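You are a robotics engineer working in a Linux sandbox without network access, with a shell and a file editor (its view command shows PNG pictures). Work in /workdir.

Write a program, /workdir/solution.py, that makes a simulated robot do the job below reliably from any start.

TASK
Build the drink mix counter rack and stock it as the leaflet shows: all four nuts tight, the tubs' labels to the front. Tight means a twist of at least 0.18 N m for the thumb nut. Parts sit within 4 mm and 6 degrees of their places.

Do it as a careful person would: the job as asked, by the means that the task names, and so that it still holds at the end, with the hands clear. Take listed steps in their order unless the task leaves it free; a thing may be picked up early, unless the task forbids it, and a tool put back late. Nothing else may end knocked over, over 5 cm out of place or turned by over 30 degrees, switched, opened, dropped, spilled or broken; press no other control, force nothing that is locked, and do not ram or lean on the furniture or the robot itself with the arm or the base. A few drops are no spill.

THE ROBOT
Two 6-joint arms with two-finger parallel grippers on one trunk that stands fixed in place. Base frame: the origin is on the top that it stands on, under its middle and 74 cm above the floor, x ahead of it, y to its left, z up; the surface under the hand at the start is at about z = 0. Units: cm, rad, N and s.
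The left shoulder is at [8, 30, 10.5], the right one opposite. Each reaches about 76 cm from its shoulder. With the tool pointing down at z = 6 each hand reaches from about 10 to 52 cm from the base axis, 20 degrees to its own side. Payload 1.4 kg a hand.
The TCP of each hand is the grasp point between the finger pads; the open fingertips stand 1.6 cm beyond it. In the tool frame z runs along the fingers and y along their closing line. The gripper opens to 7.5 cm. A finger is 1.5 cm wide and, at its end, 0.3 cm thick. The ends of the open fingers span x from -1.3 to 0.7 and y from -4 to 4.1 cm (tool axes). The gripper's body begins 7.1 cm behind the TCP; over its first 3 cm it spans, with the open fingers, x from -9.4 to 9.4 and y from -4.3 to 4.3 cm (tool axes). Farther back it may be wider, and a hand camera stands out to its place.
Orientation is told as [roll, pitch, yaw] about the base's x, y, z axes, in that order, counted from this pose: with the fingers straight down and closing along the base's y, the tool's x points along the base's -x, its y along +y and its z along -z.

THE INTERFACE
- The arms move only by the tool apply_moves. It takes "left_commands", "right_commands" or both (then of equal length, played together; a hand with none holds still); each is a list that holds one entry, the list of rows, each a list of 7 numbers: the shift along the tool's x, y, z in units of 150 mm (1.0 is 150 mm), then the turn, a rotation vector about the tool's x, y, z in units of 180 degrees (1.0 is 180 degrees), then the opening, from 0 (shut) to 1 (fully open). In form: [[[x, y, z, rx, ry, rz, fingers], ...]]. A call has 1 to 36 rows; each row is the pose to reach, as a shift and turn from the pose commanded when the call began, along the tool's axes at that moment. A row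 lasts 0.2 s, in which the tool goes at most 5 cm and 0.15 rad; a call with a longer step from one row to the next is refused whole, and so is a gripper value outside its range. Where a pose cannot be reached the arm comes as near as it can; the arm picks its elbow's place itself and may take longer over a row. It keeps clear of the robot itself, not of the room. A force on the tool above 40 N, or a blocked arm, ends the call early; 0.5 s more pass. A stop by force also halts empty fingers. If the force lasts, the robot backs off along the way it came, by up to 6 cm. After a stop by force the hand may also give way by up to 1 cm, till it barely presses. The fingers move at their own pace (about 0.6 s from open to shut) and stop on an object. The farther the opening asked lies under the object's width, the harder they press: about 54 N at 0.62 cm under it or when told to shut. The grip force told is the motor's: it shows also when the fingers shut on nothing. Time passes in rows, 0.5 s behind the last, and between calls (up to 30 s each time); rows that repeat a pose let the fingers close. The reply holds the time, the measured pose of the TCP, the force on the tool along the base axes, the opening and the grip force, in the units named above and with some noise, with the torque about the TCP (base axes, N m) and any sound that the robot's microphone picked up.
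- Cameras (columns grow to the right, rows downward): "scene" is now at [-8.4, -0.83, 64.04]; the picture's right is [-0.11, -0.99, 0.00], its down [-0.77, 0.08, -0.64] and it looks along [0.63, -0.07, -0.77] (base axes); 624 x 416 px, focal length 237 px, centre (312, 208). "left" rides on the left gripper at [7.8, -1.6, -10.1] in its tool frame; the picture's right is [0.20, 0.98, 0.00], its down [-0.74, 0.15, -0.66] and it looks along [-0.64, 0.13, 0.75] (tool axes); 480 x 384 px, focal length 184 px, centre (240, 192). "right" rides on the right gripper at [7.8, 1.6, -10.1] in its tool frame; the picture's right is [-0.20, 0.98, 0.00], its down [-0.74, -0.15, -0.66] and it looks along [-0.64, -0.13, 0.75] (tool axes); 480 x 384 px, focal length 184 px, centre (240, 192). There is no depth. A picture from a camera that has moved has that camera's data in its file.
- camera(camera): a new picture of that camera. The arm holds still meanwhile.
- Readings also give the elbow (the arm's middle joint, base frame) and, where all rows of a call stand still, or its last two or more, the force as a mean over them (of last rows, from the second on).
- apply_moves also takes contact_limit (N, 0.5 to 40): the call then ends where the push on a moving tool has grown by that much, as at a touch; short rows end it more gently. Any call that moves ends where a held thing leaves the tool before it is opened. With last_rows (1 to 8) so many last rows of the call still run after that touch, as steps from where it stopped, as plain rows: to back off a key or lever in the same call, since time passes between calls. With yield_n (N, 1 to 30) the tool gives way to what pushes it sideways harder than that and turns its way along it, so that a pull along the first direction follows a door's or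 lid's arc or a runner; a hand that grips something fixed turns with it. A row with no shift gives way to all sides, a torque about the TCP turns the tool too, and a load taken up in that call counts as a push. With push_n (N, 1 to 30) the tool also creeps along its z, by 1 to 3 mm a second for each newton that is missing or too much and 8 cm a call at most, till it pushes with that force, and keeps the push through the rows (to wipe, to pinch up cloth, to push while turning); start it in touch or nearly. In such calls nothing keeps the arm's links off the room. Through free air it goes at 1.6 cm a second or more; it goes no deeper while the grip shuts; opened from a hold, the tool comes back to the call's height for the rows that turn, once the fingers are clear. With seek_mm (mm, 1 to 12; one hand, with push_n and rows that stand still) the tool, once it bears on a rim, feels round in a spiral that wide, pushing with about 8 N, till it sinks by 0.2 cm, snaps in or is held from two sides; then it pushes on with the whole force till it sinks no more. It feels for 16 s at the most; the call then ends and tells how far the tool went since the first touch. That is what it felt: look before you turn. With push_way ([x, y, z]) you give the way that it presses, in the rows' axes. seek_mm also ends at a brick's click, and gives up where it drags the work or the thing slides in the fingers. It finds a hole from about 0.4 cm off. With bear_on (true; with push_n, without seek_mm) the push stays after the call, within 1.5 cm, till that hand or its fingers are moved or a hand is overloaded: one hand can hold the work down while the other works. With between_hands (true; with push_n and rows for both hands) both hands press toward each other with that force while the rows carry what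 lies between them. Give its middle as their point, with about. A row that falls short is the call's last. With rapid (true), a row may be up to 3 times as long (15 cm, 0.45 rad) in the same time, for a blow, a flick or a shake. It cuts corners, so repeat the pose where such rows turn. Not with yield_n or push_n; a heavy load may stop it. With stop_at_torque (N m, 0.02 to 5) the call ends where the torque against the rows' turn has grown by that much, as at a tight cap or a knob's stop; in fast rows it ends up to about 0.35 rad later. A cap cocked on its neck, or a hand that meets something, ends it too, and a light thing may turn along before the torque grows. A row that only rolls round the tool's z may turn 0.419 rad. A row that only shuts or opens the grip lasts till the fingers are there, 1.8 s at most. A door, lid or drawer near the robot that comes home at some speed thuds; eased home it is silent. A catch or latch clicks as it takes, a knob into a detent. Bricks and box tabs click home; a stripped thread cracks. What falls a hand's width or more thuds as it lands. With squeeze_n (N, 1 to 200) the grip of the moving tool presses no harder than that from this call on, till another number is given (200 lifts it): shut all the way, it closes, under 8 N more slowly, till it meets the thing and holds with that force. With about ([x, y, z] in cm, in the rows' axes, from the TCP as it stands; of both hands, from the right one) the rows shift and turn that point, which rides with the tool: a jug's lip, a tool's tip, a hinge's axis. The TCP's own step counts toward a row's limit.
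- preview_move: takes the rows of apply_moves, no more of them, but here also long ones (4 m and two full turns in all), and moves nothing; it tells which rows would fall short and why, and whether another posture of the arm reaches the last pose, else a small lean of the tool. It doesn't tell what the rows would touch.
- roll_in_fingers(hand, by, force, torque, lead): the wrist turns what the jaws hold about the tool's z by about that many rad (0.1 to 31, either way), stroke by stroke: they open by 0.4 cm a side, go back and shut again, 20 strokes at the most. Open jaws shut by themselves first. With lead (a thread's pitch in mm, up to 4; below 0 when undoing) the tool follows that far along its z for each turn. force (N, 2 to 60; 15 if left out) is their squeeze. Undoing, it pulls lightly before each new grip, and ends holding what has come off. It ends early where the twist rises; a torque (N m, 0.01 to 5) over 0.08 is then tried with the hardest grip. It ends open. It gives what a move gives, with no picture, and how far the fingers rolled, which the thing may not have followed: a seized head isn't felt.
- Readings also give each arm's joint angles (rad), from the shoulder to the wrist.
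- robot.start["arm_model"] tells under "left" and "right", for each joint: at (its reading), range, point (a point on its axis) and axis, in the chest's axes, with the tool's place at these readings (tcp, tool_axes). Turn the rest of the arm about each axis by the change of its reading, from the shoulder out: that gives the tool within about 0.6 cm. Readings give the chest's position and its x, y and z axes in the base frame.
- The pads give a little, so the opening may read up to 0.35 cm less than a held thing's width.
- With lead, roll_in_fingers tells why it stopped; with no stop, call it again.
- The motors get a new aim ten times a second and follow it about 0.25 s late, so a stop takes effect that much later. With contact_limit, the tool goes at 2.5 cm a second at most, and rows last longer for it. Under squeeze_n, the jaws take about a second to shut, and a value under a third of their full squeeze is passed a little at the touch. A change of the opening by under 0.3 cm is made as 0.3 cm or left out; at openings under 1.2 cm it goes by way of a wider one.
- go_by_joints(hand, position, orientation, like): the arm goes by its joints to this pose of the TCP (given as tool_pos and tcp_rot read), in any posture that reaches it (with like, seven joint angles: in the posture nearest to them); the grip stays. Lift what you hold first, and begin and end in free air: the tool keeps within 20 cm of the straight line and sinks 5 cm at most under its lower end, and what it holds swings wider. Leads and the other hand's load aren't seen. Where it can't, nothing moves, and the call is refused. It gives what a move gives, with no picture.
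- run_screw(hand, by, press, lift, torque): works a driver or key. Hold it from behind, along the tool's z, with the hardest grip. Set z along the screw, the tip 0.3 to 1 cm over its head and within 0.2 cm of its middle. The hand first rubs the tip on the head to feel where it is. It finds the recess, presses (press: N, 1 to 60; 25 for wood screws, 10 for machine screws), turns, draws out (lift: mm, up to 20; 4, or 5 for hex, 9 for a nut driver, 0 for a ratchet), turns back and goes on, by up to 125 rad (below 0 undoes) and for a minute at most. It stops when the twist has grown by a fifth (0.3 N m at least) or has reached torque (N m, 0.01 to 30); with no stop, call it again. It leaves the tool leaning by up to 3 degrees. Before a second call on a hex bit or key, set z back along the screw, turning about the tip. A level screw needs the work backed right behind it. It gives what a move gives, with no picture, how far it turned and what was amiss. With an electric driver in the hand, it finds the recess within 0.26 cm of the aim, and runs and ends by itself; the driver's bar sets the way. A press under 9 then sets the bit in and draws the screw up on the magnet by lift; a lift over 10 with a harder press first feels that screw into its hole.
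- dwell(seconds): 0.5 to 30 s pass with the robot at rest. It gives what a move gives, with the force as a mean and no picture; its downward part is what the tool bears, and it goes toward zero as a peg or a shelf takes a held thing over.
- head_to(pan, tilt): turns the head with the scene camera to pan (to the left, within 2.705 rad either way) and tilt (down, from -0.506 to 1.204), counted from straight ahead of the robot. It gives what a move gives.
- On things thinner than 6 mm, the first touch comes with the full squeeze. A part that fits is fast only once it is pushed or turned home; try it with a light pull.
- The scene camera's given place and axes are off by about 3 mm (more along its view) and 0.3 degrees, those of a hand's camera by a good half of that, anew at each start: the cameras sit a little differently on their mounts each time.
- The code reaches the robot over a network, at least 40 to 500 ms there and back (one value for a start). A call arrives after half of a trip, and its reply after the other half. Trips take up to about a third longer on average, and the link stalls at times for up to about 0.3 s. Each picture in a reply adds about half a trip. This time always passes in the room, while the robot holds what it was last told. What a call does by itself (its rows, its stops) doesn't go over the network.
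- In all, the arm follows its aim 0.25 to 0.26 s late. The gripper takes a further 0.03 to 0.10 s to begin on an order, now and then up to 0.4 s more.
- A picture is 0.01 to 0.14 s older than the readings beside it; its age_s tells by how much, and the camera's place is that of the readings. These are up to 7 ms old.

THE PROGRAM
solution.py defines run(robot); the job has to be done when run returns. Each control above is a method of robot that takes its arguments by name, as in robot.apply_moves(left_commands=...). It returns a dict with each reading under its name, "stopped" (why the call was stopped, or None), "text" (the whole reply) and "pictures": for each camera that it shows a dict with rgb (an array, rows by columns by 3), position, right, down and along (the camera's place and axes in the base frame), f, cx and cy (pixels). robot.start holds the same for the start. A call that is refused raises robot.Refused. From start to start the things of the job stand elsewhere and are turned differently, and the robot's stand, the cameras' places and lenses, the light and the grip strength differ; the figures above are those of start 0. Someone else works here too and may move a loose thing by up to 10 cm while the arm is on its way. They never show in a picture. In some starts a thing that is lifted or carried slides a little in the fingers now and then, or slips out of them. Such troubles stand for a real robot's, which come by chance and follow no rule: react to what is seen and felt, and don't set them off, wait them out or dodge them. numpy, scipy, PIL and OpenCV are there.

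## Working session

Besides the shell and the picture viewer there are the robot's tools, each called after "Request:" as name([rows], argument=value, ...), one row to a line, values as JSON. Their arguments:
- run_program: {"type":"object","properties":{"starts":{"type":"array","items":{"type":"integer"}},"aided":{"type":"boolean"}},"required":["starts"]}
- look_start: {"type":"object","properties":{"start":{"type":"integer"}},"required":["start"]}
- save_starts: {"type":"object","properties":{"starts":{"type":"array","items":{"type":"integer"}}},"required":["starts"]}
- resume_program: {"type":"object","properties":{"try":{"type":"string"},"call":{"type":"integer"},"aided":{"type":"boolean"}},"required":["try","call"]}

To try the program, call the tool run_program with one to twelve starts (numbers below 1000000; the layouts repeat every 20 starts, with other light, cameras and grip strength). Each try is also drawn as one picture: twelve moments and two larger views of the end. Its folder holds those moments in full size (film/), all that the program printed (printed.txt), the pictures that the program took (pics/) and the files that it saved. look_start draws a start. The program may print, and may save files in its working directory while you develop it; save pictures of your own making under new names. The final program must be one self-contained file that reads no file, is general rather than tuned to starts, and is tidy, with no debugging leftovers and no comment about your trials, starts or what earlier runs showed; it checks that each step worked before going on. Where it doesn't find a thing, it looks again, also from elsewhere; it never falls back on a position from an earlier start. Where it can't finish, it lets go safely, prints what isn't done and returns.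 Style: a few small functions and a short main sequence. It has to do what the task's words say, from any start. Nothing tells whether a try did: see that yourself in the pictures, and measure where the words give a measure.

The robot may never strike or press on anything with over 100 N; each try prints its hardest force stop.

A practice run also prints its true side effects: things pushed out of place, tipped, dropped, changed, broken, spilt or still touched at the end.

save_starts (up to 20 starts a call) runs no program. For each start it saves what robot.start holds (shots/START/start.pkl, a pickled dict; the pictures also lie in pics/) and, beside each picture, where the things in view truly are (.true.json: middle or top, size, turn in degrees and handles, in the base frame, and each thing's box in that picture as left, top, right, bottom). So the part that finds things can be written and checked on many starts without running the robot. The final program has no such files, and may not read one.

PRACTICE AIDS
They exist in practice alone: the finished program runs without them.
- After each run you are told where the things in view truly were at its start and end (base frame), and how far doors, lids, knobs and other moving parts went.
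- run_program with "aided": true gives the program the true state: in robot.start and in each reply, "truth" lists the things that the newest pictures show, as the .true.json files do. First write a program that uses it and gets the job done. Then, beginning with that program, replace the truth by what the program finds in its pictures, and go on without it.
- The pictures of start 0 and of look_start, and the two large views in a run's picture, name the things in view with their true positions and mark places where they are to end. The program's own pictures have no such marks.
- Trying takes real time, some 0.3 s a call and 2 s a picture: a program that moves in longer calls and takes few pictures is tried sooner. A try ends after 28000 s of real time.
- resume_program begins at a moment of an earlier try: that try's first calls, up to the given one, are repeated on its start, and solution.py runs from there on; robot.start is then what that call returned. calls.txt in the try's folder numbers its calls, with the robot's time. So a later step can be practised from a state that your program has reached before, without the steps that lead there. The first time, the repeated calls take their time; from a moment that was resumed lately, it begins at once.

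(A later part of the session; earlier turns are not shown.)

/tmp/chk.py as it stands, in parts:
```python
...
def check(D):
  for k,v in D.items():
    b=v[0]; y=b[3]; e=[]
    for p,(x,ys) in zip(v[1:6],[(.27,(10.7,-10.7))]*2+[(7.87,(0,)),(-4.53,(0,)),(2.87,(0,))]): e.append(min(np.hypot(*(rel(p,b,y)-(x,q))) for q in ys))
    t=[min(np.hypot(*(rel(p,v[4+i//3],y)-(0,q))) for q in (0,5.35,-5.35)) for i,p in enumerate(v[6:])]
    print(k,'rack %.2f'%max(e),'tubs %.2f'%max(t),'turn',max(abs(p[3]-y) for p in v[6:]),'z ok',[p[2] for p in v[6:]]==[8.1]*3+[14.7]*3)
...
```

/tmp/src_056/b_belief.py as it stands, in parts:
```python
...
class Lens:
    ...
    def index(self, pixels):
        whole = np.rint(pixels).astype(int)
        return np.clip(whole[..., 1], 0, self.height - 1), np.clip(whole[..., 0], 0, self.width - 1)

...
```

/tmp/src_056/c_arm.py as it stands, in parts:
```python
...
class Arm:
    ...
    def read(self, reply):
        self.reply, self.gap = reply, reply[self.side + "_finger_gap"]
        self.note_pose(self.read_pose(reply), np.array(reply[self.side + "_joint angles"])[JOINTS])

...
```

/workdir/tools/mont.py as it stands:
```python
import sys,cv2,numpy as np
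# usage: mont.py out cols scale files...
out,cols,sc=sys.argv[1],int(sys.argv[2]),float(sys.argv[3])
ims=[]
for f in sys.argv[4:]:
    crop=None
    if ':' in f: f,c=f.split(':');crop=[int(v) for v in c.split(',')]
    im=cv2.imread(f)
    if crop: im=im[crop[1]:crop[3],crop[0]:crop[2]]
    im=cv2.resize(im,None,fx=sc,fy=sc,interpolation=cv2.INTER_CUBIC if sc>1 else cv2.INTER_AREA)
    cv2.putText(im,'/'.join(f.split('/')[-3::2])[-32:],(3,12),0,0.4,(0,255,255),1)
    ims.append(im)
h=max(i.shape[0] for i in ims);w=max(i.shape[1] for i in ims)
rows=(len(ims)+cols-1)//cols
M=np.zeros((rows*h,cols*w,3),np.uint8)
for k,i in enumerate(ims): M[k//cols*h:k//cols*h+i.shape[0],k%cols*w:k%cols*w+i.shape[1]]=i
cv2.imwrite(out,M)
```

Request:
run_program(starts=[7005,7001,7002,7003,7013,7014,7015,7016,7018,7019,7007,7010])

```text
start 7005: the program ran to its end; ended at 2571 s after 1203 calls; force stops 0; side effects: none; picture: runs/056_start7005/film.png
truly, at the start (base frame, cm): counter rack base middle [26.1, -13.4, 1.3], turned 97.0 degrees; side frame middle [36.5, 14.3, 10.7], turned -85.0 degrees; side frame middle [36.9, 9.1, 10.7], turned -85.0 degrees; header sign middle [36.1, 19.4, 4.6], turned 5.0 degrees; small shelf middle [26.4, -32.5, 0.9], turned 1.0 degrees; orange drink mix tub middle [43.7, -1.8, 3.1], turned -79.0 degrees; orange drink mix tub middle [42.7, -24.3, 3.1], turned -23.0 degrees; orange drink mix tub middle [44.7, -31.4, 3.1], turned -101.0 degrees; small shelf middle [22.6, -41.7, 0.9], turned 6.0 degrees; lemon drink mix tub middle [41.8, -9.1, 3.1], turned -132.0 degrees; lemon drink mix tub middle [45.1, -16.6, 3.1], turned -89.0 degrees; lemon drink mix tub middle [50.6, -40.8, 3.1], turned -65.0 degrees; thumb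 nut middle [15.6, 22.3, 0.8], turned -78.0 degrees; thumb nut middle [11.1, 10.6, 0.8], turned -70.0 degrees; thumb nut middle [7.0, 4.9, 0.8], turned -92.0 degrees; thumb nut middle [8.9, -0.6, 0.8], turned -66.0 degrees
truly, at the end (base frame, cm): counter rack base middle [23.2, -7.4, 1.3], turned -101.0 degrees; side frame middle [25.5, 3.1, 10.7], turned -101.0 degrees; side frame middle [21.3, -17.9, 10.7], turned -101.0 degrees; header sign middle [30.8, -8.7, 20.0], turned -101.0 degrees; small shelf middle [18.7, -6.5, 5.5], turned 78.0 degrees; orange drink mix tub middle [17.6, -11.7, 8.1], turned -102.0 degrees; orange drink mix tub middle [19.9, -1.3, 8.1], turned -104.0 degrees; orange drink mix tub middle [18.6, -6.8, 8.1], turned -99.0 degrees; small shelf middle [25.8, -8.0, 12.1], turned 79.0 degrees; lemon drink mix tub middle [25.0, -13.3, 14.7], turned -102.0 degrees; lemon drink mix tub middle [26.0, -8.0, 14.7], turned -102.0 degrees; lemon drink mix tub middle [27.1, -2.7, 14.7], turned -102.0 degrees; thumb nut middle [20.8, 4.0, 5.7], turned 79.0 degrees; thumb nut middle [28.0, 2.6, 12.3], turned -162.0 degrees; thumb nut middle [16.6, -17.0, 5.7], turned 1.0 degrees; thumb nut middle [23.9, -18.4, 12.3], turned 143.0 degrees
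A trouble in stock: the tub does not sit right.

start 7001: the program ran to its end; ended at 2001 s after 1054 calls; force stops 0; side effects: none; picture: runs/056_start7001/film.png
truly, at the start (base frame, cm): counter rack base middle [32.7, -8.0, 1.3], turned -90.0 degrees; side frame middle [40.7, 16.3, 10.7], turned -93.0 degrees; side frame middle [40.4, 11.1, 10.7], turned -93.0 degrees; header sign middle [41.0, 21.5, 4.6], turned -3.0 degrees; small shelf middle [30.5, -31.2, 0.9], turned 180.0 degrees; orange drink mix tub middle [47.9, 3.6, 3.1], turned -64.0 degrees; orange drink mix tub middle [49.4, -20.2, 3.1], turned -22.0 degrees; orange drink mix tub middle [50.4, -27.5, 3.1], turned -32.0 degrees; small shelf middle [31.8, -40.3, 0.9], turned 1.0 degrees; lemon drink mix tub middle [48.8, -4.5, 3.1], turned -130.0 degrees; lemon drink mix tub middle [48.6, -12.4, 3.1], turned -82.0 degrees; lemon drink mix tub middle [58.1, -32.2, 3.1], turned 16.0 degrees; thumb nut middle [11.8, 22.2, 0.8], turned -57.0 degrees; thumb nut middle [19.5, 21.7, 0.8], turned 104.0 degrees; thumb nut middle [26.6, 13.5, 0.8], turned -74.0 degrees; thumb nut middle [11.2, -0.6, 0.8], turned -172.0 degrees
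truly, at the end (base frame, cm): counter rack base middle [18.6, -3.4, 1.3], turned -91.0 degrees; side frame middle [19.1, 7.2, 10.7], turned -91.0 degrees; side frame middle [18.6, -14.1, 10.7], turned -91.0 degrees; header sign middle [26.4, -3.5, 20.0], turned -91.0 degrees; small shelf middle [14.1, -3.4, 5.5], turned -91.0 degrees; orange drink mix tub middle [14.2, -3.1, 8.1], turned -91.0 degrees; orange drink mix tub middle [14.3, 1.8, 8.1], turned -92.0 degrees; orange drink mix tub middle [13.9, -8.8, 8.1], turned -92.0 degrees; small shelf middle [21.3, -3.5, 12.1], turned 89.0 degrees; lemon drink mix tub middle [21.5, -8.9, 14.7], turned -92.0 degrees; lemon drink mix tub middle [21.7, -3.6, 14.7], turned -91.0 degrees; lemon drink mix tub middle [21.8, 1.8, 14.7], turned -92.0 degrees; thumb nut middle [21.7, 7.2, 12.3], turned 126.0 degrees; thumb nut middle [14.3, 7.4, 5.7], turned 74.0 degrees; thumb nut middle [21.2, -14.1, 12.3], turned 45.0 degrees; thumb nut middle [13.8, -14.0, 5.7], turned -51.0 degrees

start 7002: the program ran to its end; ended at 2547 s after 1205 calls; force stops 0; side effects: none; picture: runs/056_start7002/film.png
truly, at the start (base frame, cm): counter rack base middle [27.9, -20.9, 1.3], turned 8.0 degrees; side frame middle [41.8, 9.4, 10.7], turned -97.0 degrees; side frame middle [41.2, 4.2, 10.7], turned -97.0 degrees; header sign middle [42.5, 14.5, 4.6], turned -7.0 degrees; small shelf middle [33.7, -38.4, 0.9], turned -5.0 degrees; orange drink mix tub middle [40.5, -5.0, 3.1], turned -83.0 degrees; orange drink mix tub middle [47.9, -29.0, 3.1], turned -35.0 degrees; orange drink mix tub middle [53.7, -38.4, 3.1], turned -97.0 degrees; small shelf middle [24.1, -49.2, 0.9], turned -4.0 degrees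; lemon drink mix tub middle [49.1, -8.7, 3.1], turned -124.0 degrees; lemon drink mix tub middle [49.8, -18.7, 3.1], turned -60.0 degrees; lemon drink mix tub middle [55.0, -48.1, 3.1], turned -29.0 degrees; thumb nut middle [22.1, 19.1, 0.8], turned -100.0 degrees; thumb nut middle [18.2, 4.6, 0.8], turned -83.0 degrees; thumb nut middle [18.7, -2.0, 0.8], turned -67.0 degrees; thumb nut middle [25.3, 1.2, 0.8], turned -165.0 degrees
truly, at the end (base frame, cm): counter rack base middle [18.7, -2.2, 1.3], turned -89.0 degrees; side frame middle [18.7, 8.5, 10.7], turned -89.0 degrees; side frame middle [19.1, -12.8, 10.7], turned -89.0 degrees; header sign middle [26.5, -1.9, 20.0], turned -89.0 degrees; small shelf middle [14.1, -2.2, 5.5], turned 91.0 degrees; orange drink mix tub middle [14.0, -2.4, 8.1], turned -91.0 degrees; orange drink mix tub middle [14.3, -7.7, 8.1], turned -89.0 degrees; orange drink mix tub middle [14.0, 2.8, 8.1], turned -88.0 degrees; small shelf middle [21.4, -2.1, 12.1], turned 91.0 degrees; lemon drink mix tub middle [21.6, -2.0, 14.7], turned -88.0 degrees; lemon drink mix tub middle [21.8, -7.6, 14.7], turned -90.0 degrees; lemon drink mix tub middle [21.5, 3.2, 14.7], turned -90.0 degrees; thumb nut middle [13.9, 8.4, 5.7], turned 80.0 degrees; thumb nut middle [21.3, 8.6, 12.3], turned 6.0 degrees; thumb nut middle [21.7, -12.8, 12.3], turned 65.0 degrees; thumb nut middle [14.3, -12.9, 5.7], turned 9.0 degrees
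A trouble in stock: the tub does not sit right.

start 7003: the program ran to its end; ended at 2538 s after 1398 calls; force stops 0; side effects: none; picture: runs/056_start7003/film.png
truly, at the start (base frame, cm): counter rack base middle [28.5, -19.1, 1.3], turned -85.0 degrees; side frame middle [43.1, 6.6, 10.7], turned -97.0 degrees; side frame middle [42.5, 1.5, 10.7], turned -97.0 degrees; header sign middle [43.8, 11.8, 4.6], turned -7.0 degrees; small shelf middle [25.5, -38.2, 0.9], turned -2.0 degrees; orange drink mix tub middle [48.0, -6.5, 3.1], turned -65.0 degrees; orange drink mix tub middle [50.0, -29.1, 3.1], turned -48.0 degrees; orange drink mix tub middle [45.3, -36.9, 3.1], turned -96.0 degrees; small shelf middle [33.2, -47.2, 0.9], turned 3.0 degrees; lemon drink mix tub middle [48.0, -14.0, 3.1], turned -130.0 degrees; lemon drink mix tub middle [50.7, -21.0, 3.1], turned -84.0 degrees; thumb nut middle [22.2, 16.0, 0.8], turned -91.0 degrees; thumb nut middle [20.4, 4.6, 0.8], turned 175.0 degrees; thumb nut middle [12.9, -1.8, 0.8], turned -93.0 degrees; thumb nut middle [22.8, -2.0, 0.8], turned -117.0 degrees; green spray bottle middle [28.9, 48.2, 5.9], turned -90.0 degrees
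truly, at the end (base frame, cm): counter rack base middle [20.4, -1.8, 1.3], turned -90.0 degrees; side frame middle [20.6, 8.9, 10.7], turned -90.0 degrees; side frame middle [20.7, -12.4, 10.7], turned -90.0 degrees; header sign middle [28.2, -1.6, 20.0], turned -90.0 degrees; small shelf middle [15.9, -1.8, 5.5], turned 90.0 degrees; orange drink mix tub middle [15.8, -7.2, 8.1], turned -91.0 degrees; orange drink mix tub middle [15.7, 3.5, 8.1], turned -89.0 degrees; orange drink mix tub middle [15.8, -1.7, 8.1], turned -88.0 degrees; small shelf middle [23.2, -1.8, 12.1], turned 90.0 degrees; lemon drink mix tub middle [23.4, -1.7, 14.7], turned -89.0 degrees; lemon drink mix tub middle [23.3, -7.2, 14.7], turned -92.0 degrees; lemon drink mix tub middle [23.3, 3.4, 14.7], turned -90.0 degrees; thumb nut middle [15.8, 8.9, 5.7], turned 61.0 degrees; thumb nut middle [23.3, -12.4, 12.3], turned -125.0 degrees; thumb nut middle [15.9, -12.4, 5.7], turned -171.0 degrees; thumb nut middle [23.2, 8.9, 12.3], turned 4.0 degrees
A trouble in fit_frame: the fingers do not get round the frame.
A trouble in fit_nut: the right arm was stopped on its way: stopped in row 8 (right hand): the held thing left the tool; the commanded pose is now the measured one.
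A trouble in fit_nut: the right arm was stopped on its way: stopped in row 9 (right hand): the held thing left the tool; the commanded pose is now the measured one.
A trouble in stock: the tub does not sit right.
A trouble in stock: the tub has been moved.
A trouble in stock: the tub does not sit right.

start 7013: the program ran to its end; ended at 2080 s after 1174 calls; force stops 0; side effects: none; picture: runs/056_start7013/film.png
truly, at the start (base frame, cm): counter rack base middle [23.9, 3.2, 1.3], turned 7.0 degrees; side frame middle [41.9, 30.8, 10.7], turned -98.0 degrees; side frame middle [41.1, 25.6, 10.7], turned -98.0 degrees; header sign middle [42.6, 35.9, 4.6], turned -8.0 degrees; small shelf middle [18.6, -14.7, 0.9], turned -10.0 degrees; orange drink mix tub middle [45.9, 14.4, 3.1], turned -80.0 degrees; orange drink mix tub middle [41.4, -15.1, 3.1], turned -95.0 degrees; orange drink mix tub middle [50.6, -13.6, 3.1], turned -94.0 degrees; small shelf middle [27.2, -27.7, 0.9], turned -12.0 degrees; lemon drink mix tub middle [49.2, 6.3, 3.1], turned -134.0 degrees; lemon drink mix tub middle [48.4, -4.5, 3.1], turned -69.0 degrees; lemon drink mix tub middle [49.7, -23.9, 3.1], turned -26.0 degrees; thumb nut middle [20.3, 35.6, 0.8], turned -101.0 degrees; thumb nut middle [16.8, 19.7, 0.8], turned -111.0 degrees; thumb nut middle [30.3, 18.9, 0.8], turned -77.0 degrees; thumb nut middle [24.1, 19.5, 0.8], turned -77.0 degrees
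truly, at the end (base frame, cm): counter rack base middle [24.2, 4.7, 1.3], turned -88.0 degrees; side frame middle [24.1, 15.4, 10.7], turned -88.0 degrees; side frame middle [24.8, -6.0, 10.7], turned -88.0 degrees; header sign middle [32.0, 5.1, 20.0], turned -88.0 degrees; small shelf middle [19.6, 4.4, 5.5], turned 92.0 degrees; orange drink mix tub middle [19.8, -0.9, 8.1], turned -91.0 degrees; orange drink mix tub middle [19.7, 4.4, 8.1], turned -89.0 degrees; orange drink mix tub middle [19.4, 9.9, 8.1], turned -90.0 degrees; small shelf middle [27.1, 4.8, 12.1], turned 91.0 degrees; lemon drink mix tub middle [27.3, -0.7, 14.7], turned -89.0 degrees; lemon drink mix tub middle [27.0, 4.9, 14.7], turned -89.0 degrees; lemon drink mix tub middle [27.0, 10.1, 14.7], turned -87.0 degrees; thumb nut middle [26.7, 15.5, 12.3], turned 65.0 degrees; thumb nut middle [19.3, 15.2, 5.7], turned -158.0 degrees; thumb nut middle [20.0, -6.1, 5.7], turned 95.0 degrees; thumb nut middle [27.4, -5.9, 12.3], turned 9.0 degrees
A trouble in set_base: the right arm was stopped on its way: stopped in row 17 (right hand): the held thing left the tool; the commanded pose is now the measured one.

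start 7014: the program ran to its end; ended at 1971 s after 1094 calls; force stops 0; side effects: none; picture: runs/056_start7014/film.png
truly, at the start (base frame, cm): counter rack base middle [29.1, -18.4, 1.3], turned -97.0 degrees; side frame middle [42.0, 9.1, 10.7], turned -99.0 degrees; side frame middle [41.1, 4.0, 10.7], turned -99.0 degrees; header sign middle [42.8, 14.2, 4.6], turned -9.0 degrees; small shelf middle [31.2, -37.2, 0.9], turned 2.0 degrees; orange drink mix tub middle [50.8, -5.8, 3.1], turned -13.0 degrees; orange drink mix tub middle [46.5, -29.0, 3.1], turned -13.0 degrees; orange drink mix tub middle [50.4, -36.3, 3.1], turned -110.0 degrees; small shelf middle [27.8, -47.5, 0.9], turned 2.0 degrees; lemon drink mix tub middle [48.8, -14.3, 3.1], turned -116.0 degrees; lemon drink mix tub middle [49.1, -22.3, 3.1], turned -90.0 degrees; thumb nut middle [23.1, 17.3, 0.8], turned -21.0 degrees; thumb nut middle [17.8, 11.5, 0.8], turned -56.0 degrees; thumb nut middle [15.3, 0.5, 0.8], turned -62.0 degrees; thumb nut middle [25.7, 1.5, 0.8], turned -105.0 degrees; green spray bottle middle [28.9, 48.2, 5.9], turned -90.0 degrees
truly, at the end (base frame, cm): counter rack base middle [19.2, -1.1, 1.3], turned -89.0 degrees; side frame middle [19.3, 9.5, 10.7], turned -89.0 degrees; side frame middle [19.7, -11.8, 10.7], turned -89.0 degrees; header sign middle [27.1, -0.9, 20.0], turned -89.0 degrees; small shelf middle [22.0, -1.2, 12.1], turned 91.0 degrees; orange drink mix tub middle [14.6, 4.3, 8.1], turned -88.0 degrees; orange drink mix tub middle [14.7, -1.1, 8.1], turned -89.0 degrees; orange drink mix tub middle [14.9, -6.5, 8.1], turned -90.0 degrees; small shelf middle [14.6, -1.3, 5.5], turned 91.0 degrees; lemon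 drink mix tub middle [22.3, -6.5, 14.7], turned -91.0 degrees; lemon drink mix tub middle [22.2, -1.1, 14.7], turned -86.0 degrees; lemon drink mix tub middle [22.0, 4.3, 14.7], turned -88.0 degrees; thumb nut middle [14.5, 9.4, 5.7], turned -171.0 degrees; thumb nut middle [21.9, 9.6, 12.3], turned 129.0 degrees; thumb nut middle [22.3, -11.8, 12.3], turned 2.0 degrees; thumb nut middle [14.9, -11.9, 5.7], turned -29.0 degrees
A trouble in set_base: the nut has been moved.
A trouble in stock: the right arm was stopped on its way: stopped in row 6 (right hand): the held thing left the tool; the commanded pose is now the measured one.

start 7015: the program ran to its end; ended at 2007 s after 1056 calls; force stops 0; side effects: none; picture: runs/056_start7015/film.png
truly, at the start (base frame, cm): counter rack base middle [25.2, -13.6, 1.3], turned -97.0 degrees; side frame middle [36.1, 16.8, 10.7], turned -119.0 degrees; side frame middle [33.6, 12.3, 10.7], turned -119.0 degrees; header sign middle [38.7, 21.4, 4.6], turned -29.0 degrees; small shelf middle [28.1, -32.2, 0.9], turned -2.0 degrees; orange drink mix tub middle [40.8, 1.5, 3.1], turned -97.0 degrees; orange drink mix tub middle [42.9, -23.7, 3.1], turned -39.0 degrees; orange drink mix tub middle [44.7, -32.0, 3.1], turned -90.0 degrees; small shelf middle [25.8, -41.6, 0.9], turned 5.0 degrees; lemon drink mix tub middle [45.3, -8.3, 3.1], turned -126.0 degrees; lemon drink mix tub middle [44.0, -16.1, 3.1], turned -79.0 degrees; lemon drink mix tub middle [44.9, -43.6, 3.1], turned -38.0 degrees; thumb nut middle [12.0, 11.7, 0.8], turned -82.0 degrees; thumb nut middle [8.1, 6.2, 0.8], turned -57.0 degrees; thumb nut middle [15.8, 3.9, 0.8], turned -108.0 degrees; thumb nut middle [20.6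, 6.9, 0.8], turned -91.0 degrees
truly, at the end (base frame, cm): counter rack base middle [19.9, -3.1, 1.3], turned -91.0 degrees; side frame middle [20.3, 7.6, 10.7], turned -91.0 degrees; side frame middle [20.0, -13.7, 10.7], turned -91.0 degrees; header sign middle [27.7, -3.0, 20.0], turned -91.0 degrees; small shelf middle [22.7, -3.2, 12.1], turned 89.0 degrees; orange drink mix tub middle [15.4, -8.6, 8.1], turned -92.0 degrees; orange drink mix tub middle [15.5, 2.1, 8.1], turned -91.0 degrees; orange drink mix tub middle [15.3, -3.2, 8.1], turned -90.0 degrees; small shelf middle [15.3, -3.1, 5.5], turned 89.0 degrees; lemon drink mix tub middle [22.7, -8.6, 14.7], turned -93.0 degrees; lemon drink mix tub middle [22.9, -3.1, 14.7], turned -89.0 degrees; lemon drink mix tub middle [22.9, 2.2, 14.7], turned -90.0 degrees; thumb nut middle [22.9, 7.6, 12.3], turned -151.0 degrees; thumb nut middle [15.2, -13.7, 5.7], turned 55.0 degrees; thumb nut middle [22.6, -13.8, 12.3], turned 160.0 degrees; thumb nut middle [15.5, 7.6, 5.7], turned 122.0 degrees

start 7016: the program ran to its end; ended at 2025 s after 1105 calls; force stops 0; side effects: none; picture: runs/056_start7016/film.png
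truly, at the start (base frame, cm): counter rack base middle [31.7, -9.0, 1.3], turned -91.0 degrees; side frame middle [43.3, 17.8, 10.7], turned -86.0 degrees; side frame middle [43.7, 12.6, 10.7], turned -86.0 degrees; header sign middle [42.9, 23.0, 4.6], turned 4.0 degrees; small shelf middle [31.5, -27.9, 0.9], turned 1.0 degrees; orange drink mix tub middle [49.7, 3.5, 3.1], turned -69.0 degrees; orange drink mix tub middle [48.1, -19.3, 3.1], turned -31.0 degrees; orange drink mix tub middle [48.4, -28.0, 3.1], turned -110.0 degrees; small shelf middle [30.2, -36.1, 0.9], turned 3.0 degrees; lemon drink mix tub middle [50.2, -4.4, 3.1], turned -137.0 degrees; lemon drink mix tub middle [46.2, -12.2, 3.1], turned -80.0 degrees; lemon drink mix tub middle [53.5, -38.1, 3.1], turned 30.0 degrees; thumb nut middle [18.3, 22.5, 0.8], turned -81.0 degrees; thumb nut middle [14.1, 11.5, 0.8], turned -80.0 degrees; thumb nut middle [28.3, 18.6, 0.8], turned -78.0 degrees; thumb nut middle [24.9, 10.4, 0.8], turned -111.0 degrees
truly, at the end (base frame, cm): counter rack base middle [20.7, -3.5, 1.3], turned -89.0 degrees; side frame middle [20.8, 7.2, 10.7], turned -89.0 degrees; side frame middle [21.1, -14.2, 10.7], turned -90.0 degrees; header sign middle [28.5, -3.3, 20.0], turned -89.0 degrees; small shelf middle [16.1, -3.6, 5.5], turned 90.0 degrees; orange drink mix tub middle [16.2, -9.0, 8.1], turned -90.0 degrees; orange drink mix tub middle [16.2, 1.8, 8.1], turned -89.0 degrees; orange drink mix tub middle [16.1, -3.5, 8.1], turned -88.0 degrees; small shelf middle [23.4, -3.6, 12.1], turned 91.0 degrees; lemon drink mix tub middle [23.7, -8.9, 14.7], turned -90.0 degrees; lemon drink mix tub middle [23.4, -3.5, 14.7], turned -89.0 degrees; lemon drink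 mix tub middle [23.6, 2.0, 14.7], turned -86.0 degrees; thumb nut middle [16.0, 7.1, 5.7], turned -125.0 degrees; thumb nut middle [16.3, -14.2, 5.7], turned -80.0 degrees; thumb nut middle [23.4, 7.2, 12.3], turned -172.0 degrees; thumb nut middle [23.7, -14.1, 12.3], turned 8.0 degrees
A trouble in stock: the tub does not sit right.

start 7018: the program ran to its end; ended at 2020 s after 1102 calls; force stops 0; side effects: none; picture: runs/056_start7018/film.png
truly, at the start (base frame, cm): counter rack base middle [28.2, -8.1, 1.3], turned -84.0 degrees; side frame middle [41.9, 20.1, 10.7], turned -103.0 degrees; side frame middle [40.7, 15.0, 10.7], turned -103.0 degrees; header sign middle [43.0, 25.2, 4.6], turned -13.0 degrees; small shelf middle [29.2, -27.9, 0.9], turned 2.0 degrees; orange drink mix tub middle [43.3, 6.4, 3.1], turned -85.0 degrees; orange drink mix tub middle [47.9, -19.0, 3.1], turned -35.0 degrees; orange drink mix tub middle [51.4, -30.7, 3.1], turned -88.0 degrees; small shelf middle [33.5, -37.8, 0.9], turned 4.0 degrees; lemon drink mix tub middle [49.1, -4.0, 3.1], turned -102.0 degrees; lemon drink mix tub middle [51.7, -12.2, 3.1], turned -87.0 degrees; lemon drink mix tub middle [62.0, -35.9, 3.1], turned 39.0 degrees; thumb nut middle [25.2, 27.3, 0.8], turned -118.0 degrees; thumb nut middle [20.9, 20.8, 0.8], turned -52.0 degrees; thumb nut middle [20.5, 10.1, 0.8], turned -66.0 degrees; thumb nut middle [13.7, -4.1, 0.8], turned -125.0 degrees
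truly, at the end (base frame, cm): counter rack base middle [21.4, -3.4, 1.3], turned -89.0 degrees; side frame middle [21.5, 7.3, 10.7], turned -89.0 degrees; side frame middle [21.8, -14.0, 10.7], turned -89.0 degrees; header sign middle [29.3, -3.1, 20.0], turned -89.0 degrees; small shelf middle [16.9, -3.4, 5.5], turned 90.0 degrees; orange drink mix tub middle [17.0, -3.4, 8.1], turned -90.0 degrees; orange drink mix tub middle [17.1, 2.0, 8.1], turned -89.0 degrees; orange drink mix tub middle [16.9, -8.9, 8.1], turned -87.0 degrees; small shelf middle [24.2, -3.3, 12.1], turned 91.0 degrees; lemon drink mix tub middle [24.1, -3.3, 14.7], turned -88.0 degrees; lemon drink mix tub middle [24.5, -8.8, 14.7], turned -91.0 degrees; lemon drink mix tub middle [24.3, 1.9, 14.7], turned -90.0 degrees; thumb nut middle [24.1, 7.4, 12.3], turned -71.0 degrees; thumb nut middle [16.7, 7.3, 5.7], turned -126.0 degrees; thumb nut middle [17.0, -14.1, 5.7], turned 12.0 degrees; thumb nut middle [24.4, -14.0, 12.3], turned -68.0 degrees
A trouble in stock: the tub has been moved.

start 7019: the program ran to its end; ended at 2307 s after 1122 calls; force stops 0; side effects: none; picture: runs/056_start7019/film.png
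truly, at the start (base frame, cm): counter rack base middle [24.0, -7.0, 1.3], turned -168.0 degrees; side frame middle [40.8, 20.4, 10.7], turned -120.0 degrees; side frame middle [38.2, 15.9, 10.7], turned -120.0 degrees; header sign middle [43.4, 24.9, 4.6], turned -30.0 degrees; small shelf middle [30.8, -28.8, 0.9], turned 11.0 degrees; orange drink mix tub middle [48.8, 3.7, 3.1], turned -76.0 degrees; orange drink mix tub middle [44.7, -19.1, 3.1], turned -21.0 degrees; orange drink mix tub middle [49.0, -30.8, 3.1], turned -115.0 degrees; small shelf middle [29.6, -39.7, 0.9], turned -176.0 degrees; lemon drink mix tub middle [49.1, -4.2, 3.1], turned 176.0 degrees; lemon drink mix tub middle [46.1, -11.1, 3.1], turned -74.0 degrees; lemon drink mix tub middle [58.0, -40.9, 3.1], turned 55.0 degrees; thumb nut middle [14.7, 14.4, 0.8], turned 171.0 degrees; thumb nut middle [22.2, 21.9, 0.8], turned -85.0 degrees; thumb nut middle [22.1, 16.2, 0.8], turned -118.0 degrees; thumb nut middle [17.3, 9.5, 0.8], turned -79.0 degrees
truly, at the end (base frame, cm): counter rack base middle [21.4, -2.0, 1.3], turned -92.0 degrees; side frame middle [21.9, 8.7, 10.7], turned -92.0 degrees; side frame middle [21.4, -12.7, 10.7], turned -92.0 degrees; header sign middle [29.2, -2.1, 20.0], turned -91.0 degrees; small shelf middle [16.9, -1.8, 5.5], turned 88.0 degrees; orange drink mix tub middle [16.8, -7.2, 8.1], turned -93.0 degrees; orange drink mix tub middle [16.8, 3.6, 8.1], turned -90.0 degrees; orange drink mix tub middle [17.0, -1.9, 8.1], turned -90.0 degrees; small shelf middle [24.1, -2.1, 12.1], turned -91.0 degrees; lemon drink mix tub middle [24.2, -7.4, 14.7], turned -93.0 degrees; lemon drink mix tub middle [24.2, -2.0, 14.7], turned -91.0 degrees;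 lemon drink mix tub middle [24.4, 3.3, 14.7], turned -92.0 degrees; thumb nut middle [16.6, -12.6, 5.7], turned -36.0 degrees; thumb nut middle [24.5, 8.6, 12.3], turned 175.0 degrees; thumb nut middle [17.1, 8.8, 5.7], turned -117.0 degrees; thumb nut middle [24.0, -12.7, 12.3], turned 156.0 degrees
A trouble in fit_frame: the frame has been moved.

start 7007: the program ran to its end; ended at 2455 s after 1238 calls; force stops 0; side effects: none; picture: runs/056_start7007/film.png
truly, at the start (base frame, cm): counter rack base middle [28.5, -14.0, 1.3], turned -86.0 degrees; side frame middle [42.6, 10.2, 10.7], turned -91.0 degrees; side frame middle [42.5, 5.0, 10.7], turned -91.0 degrees; header sign middle [42.6, 15.4, 4.6], turned -1.0 degrees; small shelf middle [28.5, -32.5, 0.9], turned 2.0 degrees; orange drink mix tub middle [49.7, -1.5, 3.1], turned -66.0 degrees; orange drink mix tub middle [45.2, -24.1, 3.1], turned 2.0 degrees; orange drink mix tub middle [48.2, -32.5, 3.1], turned -12.0 degrees; small shelf middle [32.5, -43.1, 0.9], turned -7.0 degrees; lemon drink mix tub middle [44.6, -8.8, 3.1], turned 42.0 degrees; lemon drink mix tub middle [45.6, -16.7, 3.1], turned -60.0 degrees; lemon drink mix tub middle [56.6, -42.1, 3.1], turned 64.0 degrees; thumb nut middle [34.5, 26.6, 0.8], turned 50.0 degrees; thumb nut middle [24.1, 14.9, 0.8], turned -101.0 degrees; thumb nut middle [18.4, 3.5, 0.8], turned -72.0 degrees; thumb nut middle [27.9, 2.3, 0.8], turned -78.0 degrees
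truly, at the end (base frame, cm): counter rack base middle [20.4, -1.5, 1.3], turned -90.0 degrees; side frame middle [20.5, 9.2, 10.7], turned -90.0 degrees; side frame middle [20.7, -12.1, 10.7], turned -90.0 degrees; header sign middle [28.2, -1.3, 20.0], turned -89.0 degrees; small shelf middle [23.2, -1.4, 12.1], turned -90.0 degrees; orange drink mix tub middle [16.0, -1.5, 8.1], turned -89.0 degrees; orange drink mix tub middle [16.0, -6.6, 8.1], turned -91.0 degrees; orange drink mix tub middle [15.8, 3.9, 8.1], turned -89.0 degrees; small shelf middle [15.8, -1.6, 5.5], turned 90.0 degrees; lemon drink mix tub middle [23.2, -6.8, 14.7], turned -89.0 degrees; lemon drink mix tub middle [23.2, -1.4, 14.7], turned -88.0 degrees; lemon drink mix tub middle [23.2, 3.9, 14.7], turned -90.0 degrees; thumb nut middle [23.1, 9.2, 12.3], turned -178.0 degrees; thumb nut middle [15.7, 9.2, 5.7], turned 33.0 degrees; thumb nut middle [23.3, -12.1, 12.3], turned -53.0 degrees; thumb nut middle [15.9, -12.2, 5.7], turned 169.0 degrees
A trouble in fit_shelf: the right arm was stopped on its way: stopped in row 26 (right hand): the held thing left the tool; the commanded pose is now the measured one.
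A trouble in stock: the right arm was stopped on its way: stopped in row 6 (right hand): the held thing left the tool; the commanded pose is now the measured one.
A trouble in stock: the tub does not sit right.

start 7010: the program ran to its end; ended at 2300 s after 1159 calls; force stops 0; side effects: none; picture: runs/056_start7010/film.png
truly, at the start (base frame, cm): counter rack base middle [25.3, 13.8, 1.3], turned 9.0 degrees; side frame middle [40.9, 41.8, 10.7], turned -98.0 degrees; side frame middle [40.2, 36.6, 10.7], turned -98.0 degrees; header sign middle [41.6, 47.0, 4.6], turned -8.0 degrees; small shelf middle [19.7, -6.0, 0.9], turned 5.0 degrees; orange drink mix tub middle [47.5, 26.6, 3.1], turned -77.0 degrees; orange drink mix tub middle [42.1, -4.4, 3.1], turned -5.0 degrees; orange drink mix tub middle [50.4, -5.2, 3.1], turned -110.0 degrees; small shelf middle [32.1, -15.8, 0.9], turned -1.0 degrees; lemon drink mix tub middle [50.3, 17.9, 3.1], turned -144.0 degrees; lemon drink mix tub middle [50.4, 5.3, 3.1], turned -53.0 degrees; lemon drink mix tub middle [57.1, -13.5, 3.1], turned -29.0 degrees; thumb nut middle [16.8, 42.1, 0.8], turned -58.0 degrees; thumb nut middle [21.9, 38.0, 0.8], turned -121.0 degrees; thumb nut middle [27.1, 36.9, 0.8], turned 77.0 degrees; thumb nut middle [26.3, 30.1, 0.8], turned -107.0 degrees
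truly, at the end (base frame, cm): counter rack base middle [20.5, 2.9, 1.3], turned -89.0 degrees; side frame middle [20.5, 13.6, 10.7], turned -88.0 degrees; side frame middle [21.1, -7.7, 10.7], turned -88.0 degrees; header sign middle [28.4, 3.3, 20.0], turned -88.0 degrees; small shelf middle [15.9, 2.9, 5.5], turned 92.0 degrees; orange drink mix tub middle [16.1, -2.6, 8.1], turned -88.0 degrees; orange drink mix tub middle [15.9, 8.2, 8.1], turned -88.0 degrees; orange drink mix tub middle [15.9, 2.8, 8.1], turned -87.0 degrees; small shelf middle [23.4, 2.9, 12.1], turned 92.0 degrees; lemon drink mix tub middle [23.7, -2.4, 14.7], turned -90.0 degrees; lemon drink mix tub middle [23.2, 3.0, 14.7], turned -89.0 degrees; lemon drink mix tub middle [23.2, 8.5, 14.7], turned -88.0 degrees; thumb nut middle [15.7, 13.5, 5.7], turned 43.0 degrees; thumb nut middle [16.3, -7.9, 5.7], turned -15.0 degrees; thumb nut middle [23.7, -7.7, 12.3], turned -120.0 degrees; thumb nut middle [23.1, 13.7, 12.3], turned -77.0 degrees
A trouble in set_base: the shelf has been moved.
A trouble in stock: the tub was not at its place.
```

```bash
cd /workdir && cat /tmp/chk.py | head -40 | cut -c1-220; ls runs/056_start7005/film; cmp solution.py runs/056_start7005/solution.py && echo same
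```

```text
import numpy as np
# base; frames; sign; shelves (lower, upper); orange x3; lemon x3; nuts x4
D={
6004:[(17.2,-4.3,1.3,-99),(19.2,6.2,10.7,-99),(15.6,-14.8,10.7,-99),(25.0,-5.4,20,-99),(12.6,-3.5,5.5,80),(19.9,-4.8,12.1,80),(13.6,1.8,8.1,-98),(11.8,-9.0,8.1,-100),(12.6,-3.4,8.1,-98),(20.8,.7,14.7,-99),(19.2,-10,14.7,
6006:[(20.7,4.4,1.3,-90),(21,15.1,10.7,-90),(20.9,-6.3,10.7,-90),(28.5,4.5,20,-90),(16.2,4.5,5.5,90),(23.5,4.4,12.1,-90),(16.1,4.4,8.1,-91),(16.2,9.9,8.1,-89),(16.1,-.7,8.1,-89),(23.6,-.9,14.7,-91),(23.4,4.3,14.7,-91),(2
6007:[(21.1,-1.4,1.3,-90),(21.3,9.3,10.7,-90),(21.5,-12.1,10.7,-90),(29,-1.2,20,-89),(16.6,-1.5,5.5,90),(23.9,-1.5,12.1,91),(16.7,-1.2,8.1,-88),(16.6,-6.7,8.1,-89),(16.4,4,8.1,-91),(24.1,-6.9,14.7,-90),(23.9,-1.2,14.7,-8
6008:[(24,-7.8,1.3,-101),(26.2,2.6,10.7,-101),(22.2,-18.3,10.7,-101),(31.7,-9.2,20,-101),(19.5,-7,5.5,79),(26.7,-8.4,12.1,79),(18.6,-12.3,8.1,-102),(20.5,-1.6,8.1,-100),(19.5,-7,8.1,-100),(26.6,-8.3,14.7,-103),(25.8,-13.
6009:[(18.8,-.1,1.3,-90),(19,10.6,10.7,-90),(19.1,-10.7,10.7,-90),(26.6,0,20,-90),(14.3,-.1,5.5,90),(21.7,-.1,12.1,90),(14.5,0,8.1,-92),(14.3,5.3,8.1,-88),(14.5,-5.4,8.1,-91),(21.7,-5.6,14.7,-91),(21.6,-.2,14.7,-89),(21.
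6010:[(19.7,2.9,1.3,-89),(19.8,13.6,10.7,-89),(20.1,-7.8,10.7,-89),(27.5,3.2,20,-89),(15.1,2.8,5.5,91),(22.6,2.9,12.1,91),(15.3,3,8.1,-89),(15.2,8.2,8.1,-89),(15.5,-2.4,8.1,-91),(22.7,2.9,14.7,-89),(22.6,-2.5,14.7,-89),(
6011:[(19.5,-2.9,1.3,-90),(19.8,7.7,10.7,-90),(19.8,-13.6,10.7,-90),(27.4,-2.8,20,-90),(15,-2.9,5.5,90),(22.4,-3,12.1,90),(14.8,-2.8,8.1,-89),(15,2.6,8.1,-88),(15.1,-8.4,8.1,-91),(22.4,-2.9,14.7,-88),(22.5,-8.3,14.7,-91)
6012:[(20.8,2.4,1.3,-91),(21.2,13.1,10.7,-91),(20.9,-8.2,10.7,-91),(28.7,2.5,20,-91),(16.2,2.5,5.5,89),(23.7,2.4,12.1,89),(16.1,2.7,8.1,-90),(16.4,7.9,8.1,-90),(16.3,-3,8.1,-92),(23.6,7.9,14.7,-90),(23.8,2.4,14.7,-91),(2
6017:[(19.3,.4,1.3,-89),(19.3,11.1,10.7,-89),(19.7,-10.3,10.7,-89),(27.1,.6,20,-89),(14.7,.4,5.5,91),(22.1,.4,12.1,91),(14.8,-5.2,8.1,-89),(14.6,5.8,8.1,-90),(14.7,.4,8.1,-89),(22.3,.3,14.7,-89),(22.4,-5.1,14.7,-91),(22,
6001:[(18.3,-2.8,1.3,-92),(18.8,7.8,10.7,-92),(18.3,-13.5,10.7,-92),(26.2,-2.9,20,-91),(13.7,-2.7,5.5,-92),(21.1,-3,12.1,89),(13.8,-2.8,8.1,-94),(14.1,2.6,8.1,-90),(13.8,-8.1,8.1,-93),(21.1,-8.3,14.7,-94),(21,-2.9,14.7,-
6000:[(19.5,3.5,1.3,-90),(19.8,14.2,10.7,-91),(19.7,-7.2,10.7,-90),(27.3,3.6,20,-90),(14.9,3.5,5.5,90),(22.4,3.4,12.1,90),(14.9,3.7,8.1,-91),(14.9,9.1,8.1,-87),(15.1,-1.8,8.1,-91),(22.3,3.4,14.7,-90),(22.6,-1.8,14.7,-91)
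def rel(a,b,yaw):
    t=np.radians(yaw+90); d=np.subtract(a[:2],b[:2]); return np.array([d[0]*np.cos(t)+d[1]*np.sin(t),-d[0]*np.sin(t)+d[1]*np.cos(t)])
def check(D):
  for k,v in D.items():
    b=v[0]; y=b[3]; e=[]
    for p,(x,ys) in zip(v[1:6],[(.27,(10.7,-10.7))]*2+[(7.87,(0,)),(-4.53,(0,)),(2.87,(0,))]): e.append(min(np.hypot(*(rel(p,b,y)-(x,q))) for q in ys))
    t=[min(np.hypot(*(rel(p,v[4+i//3],y)-(0,q))) for q in (0,5.35,-5.35)) for i,p in enumerate(v[6:])]
    print(k,'rack %.2f'%max(e),'tubs %.2f'%max(t),'turn',max(abs(p[3]-y) for p in v[6:]),'z ok',[p[2] for p in v[6:]]==[8.1]*3+[14.7]*3)
check(D)
00_0s.png
01_38s.png
02_125s.png
03_214s.png
04_430s.png
05_663s.png
06_916s.png
07_1131s.png
08_1547s.png
09_1907s.png
10_2479s.png
11_2571s.png
same
```

```bash
cd /workdir && cat > /tmp/chk2.py <<'EOF'
s=open('/tmp/chk.py').read(); exec('import numpy as np\n'+s[s.index('def rel'):s.rindex('check(D)')])
D={
7005:[(23.2,-7.4,1.3,-101),(25.5,3.1,10.7,-101),(21.3,-17.9,10.7,-101),(30.8,-8.7,20,-101),(18.7,-6.5,5.5,78),(25.8,-8,12.1,79),(17.6,-11.7,8.1,-102),(19.9,-1.3,8.1,-104),(18.6,-6.8,8.1,-99),(25,-13.3,14.7,-102),(26,-8,14.7,-102),(27.1,-2.7,14.7,-102)],
7001:[(18.6,-3.4,1.3,-91),(19.1,7.2,10.7,-91),(18.6,-14.1,10.7,-91),(26.4,-3.5,20,-91),(14.1,-3.4,5.5,-91),(21.3,-3.5,12.1,89),(14.2,-3.1,8.1,-91),(14.3,1.8,8.1,-92),(13.9,-8.8,8.1,-92),(21.5,-8.9,14.7,-92),(21.7,-3.6,14.7,-91),(21.8,1.8,14.7,-92)],
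7002:[(18.7,-2.2,1.3,-89),(18.7,8.5,10.7,-89),(19.1,-12.8,10.7,-89),(26.5,-1.9,20,-89),(14.1,-2.2,5.5,91),(21.4,-2.1,12.1,91),(14,-2.4,8.1,-91),(14.3,-7.7,8.1,-89),(14,2.8,8.1,-88),(21.6,-2,14.7,-88),(21.8,-7.6,14.7,-90),(21.5,3.2,14.7,-90)],
7003:[(20.4,-1.8,1.3,-90),(20.6,8.9,10.7,-90),(20.7,-12.4,10.7,-90),(28.2,-1.6,20,-90),(15.9,-1.8,5.5,90),(23.2,-1.8,12.1,90),(15.8,-7.2,8.1,-91),(15.7,3.5,8.1,-89),(15.8,-1.7,8.1,-88),(23.4,-1.7,14.7,-89),(23.3,-7.2,14.7,-92),(23.3,3.4,14.7,-90)],
7013:[(24.2,4.7,1.3,-88),(24.1,15.4,10.7,-88),(24.8,-6,10.7,-88),(32,5.1,20,-88),(19.6,4.4,5.5,92),(27.1,4.8,12.1,91),(19.8,-.9,8.1,-91),(19.7,4.4,8.1,-89),(19.4,9.9,8.1,-90),(27.3,-.7,14.7,-89),(27,4.9,14.7,-89),(27,10.1,14.7,-87)],
7014:[(19.2,-1.1,1.3,-89),(19.3,9.5,10.7,-89),(19.7,-11.8,10.7,-89),(27.1,-.9,20,-89),(14.6,-1.3,5.5,91),(22,-1.2,12.1,91),(14.6,4.3,8.1,-88),(14.7,-1.1,8.1,-89),(14.9,-6.5,8.1,-90),(22.3,-6.5,14.7,-91),(22.2,-1.1,14.7,-86),(22,4.3,14.7,-88)],
7015:[(19.9,-3.1,1.3,-91),(20.3,7.6,10.7,-91),(20,-13.7,10.7,-91),(27.7,-3,20,-91),(15.3,-3.1,5.5,89),(22.7,-3.2,12.1,89),(15.4,-8.6,8.1,-92),(15.5,2.1,8.1,-91),(15.3,-3.2,8.1,-90),(22.7,-8.6,14.7,-93),(22.9,-3.1,14.7,-89),(22.9,2.2,14.7,-90)],
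7016:[(20.7,-3.5,1.3,-89),(20.8,7.2,10.7,-89),(21.1,-14.2,10.7,-90),(28.5,-3.3,20,-89),(16.1,-3.6,5.5,90),(23.4,-3.6,12.1,91),(16.2,-9,8.1,-90),(16.2,1.8,8.1,-89),(16.1,-3.5,8.1,-88),(23.7,-8.9,14.7,-90),(23.4,-3.5,14.7,-89),(23.6,2,14.7,-86)],
7018:[(21.4,-3.4,1.3,-89),(21.5,7.3,10.7,-89),(21.8,-14,10.7,-89),(29.3,-3.1,20,-89),(16.9,-3.4,5.5,90),(24.2,-3.3,12.1,91),(17,-3.4,8.1,-90),(17.1,2,8.1,-89),(16.9,-8.9,8.1,-87),(24.1,-3.3,14.7,-88),(24.5,-8.8,14.7,-91),(24.3,1.9,14.7,-90)],
7019:[(21.4,-2,1.3,-92),(21.9,8.7,10.7,-92),(21.4,-12.7,10.7,-92),(29.2,-2.1,20,-91),(16.9,-1.8,5.5,88),(24.1,-2.1,12.1,-91),(16.8,-7.2,8.1,-93),(16.8,3.6,8.1,-90),(17,-1.9,8.1,-90),(24.2,-7.4,14.7,-93),(24.2,-2,14.7,-91),(24.4,3.3,14.7,-92)],
7007:[(20.4,-1.5,1.3,-90),(20.5,9.2,10.7,-90),(20.7,-12.1,10.7,-90),(28.2,-1.3,20,-89),(15.8,-1.6,5.5,90),(23.2,-1.4,12.1,-90),(16,-1.5,8.1,-89),(16,-6.6,8.1,-91),(15.8,3.9,8.1,-89),(23.2,-6.8,14.7,-89),(23.2,-1.4,14.7,-88),(23.2,3.9,14.7,-90)],
7010:[(20.5,2.9,1.3,-89),(20.5,13.6,10.7,-88),(21.1,-7.7,10.7,-88),(28.4,3.3,20,-88),(15.9,2.9,5.5,92),(23.4,2.9,12.1,92),(16.1,-2.6,8.1,-88),(15.9,8.2,8.1,-88),(15.9,2.8,8.1,-87),(23.7,-2.4,14.7,-90),(23.2,3,14.7,-89),(23.2,8.5,14.7,-88)]}
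check(D)
EOF
python /tmp/chk2.py; python tools/mont.py /tmp/m4.png 4 0.75 $(for d in runs/056_*; do ls $d/pics/*scene.png | sort -V | tail -1; done)
```

```text
7005 rack 0.24 tubs 0.32 turn 3 z ok True
7001 rack 0.18 tubs 0.41 turn 1 z ok True
7002 rack 0.18 tubs 0.35 turn 2 z ok True
7003 rack 0.21 tubs 0.22 turn 2 z ok True
7013 rack 0.16 tubs 0.15 turn 3 z ok True
7014 rack 0.17 tubs 0.27 turn 3 z ok True
7015 rack 0.25 tubs 0.25 turn 2 z ok True
7016 rack 0.23 tubs 0.39 turn 3 z ok True
7018 rack 0.17 tubs 0.30 turn 2 z ok True
7019 rack 0.19 tubs 0.29 turn 2 z ok True
7007 rack 0.21 tubs 0.40 turn 2 z ok True
7010 rack 0.26 tubs 0.27 turn 2 z ok True
```

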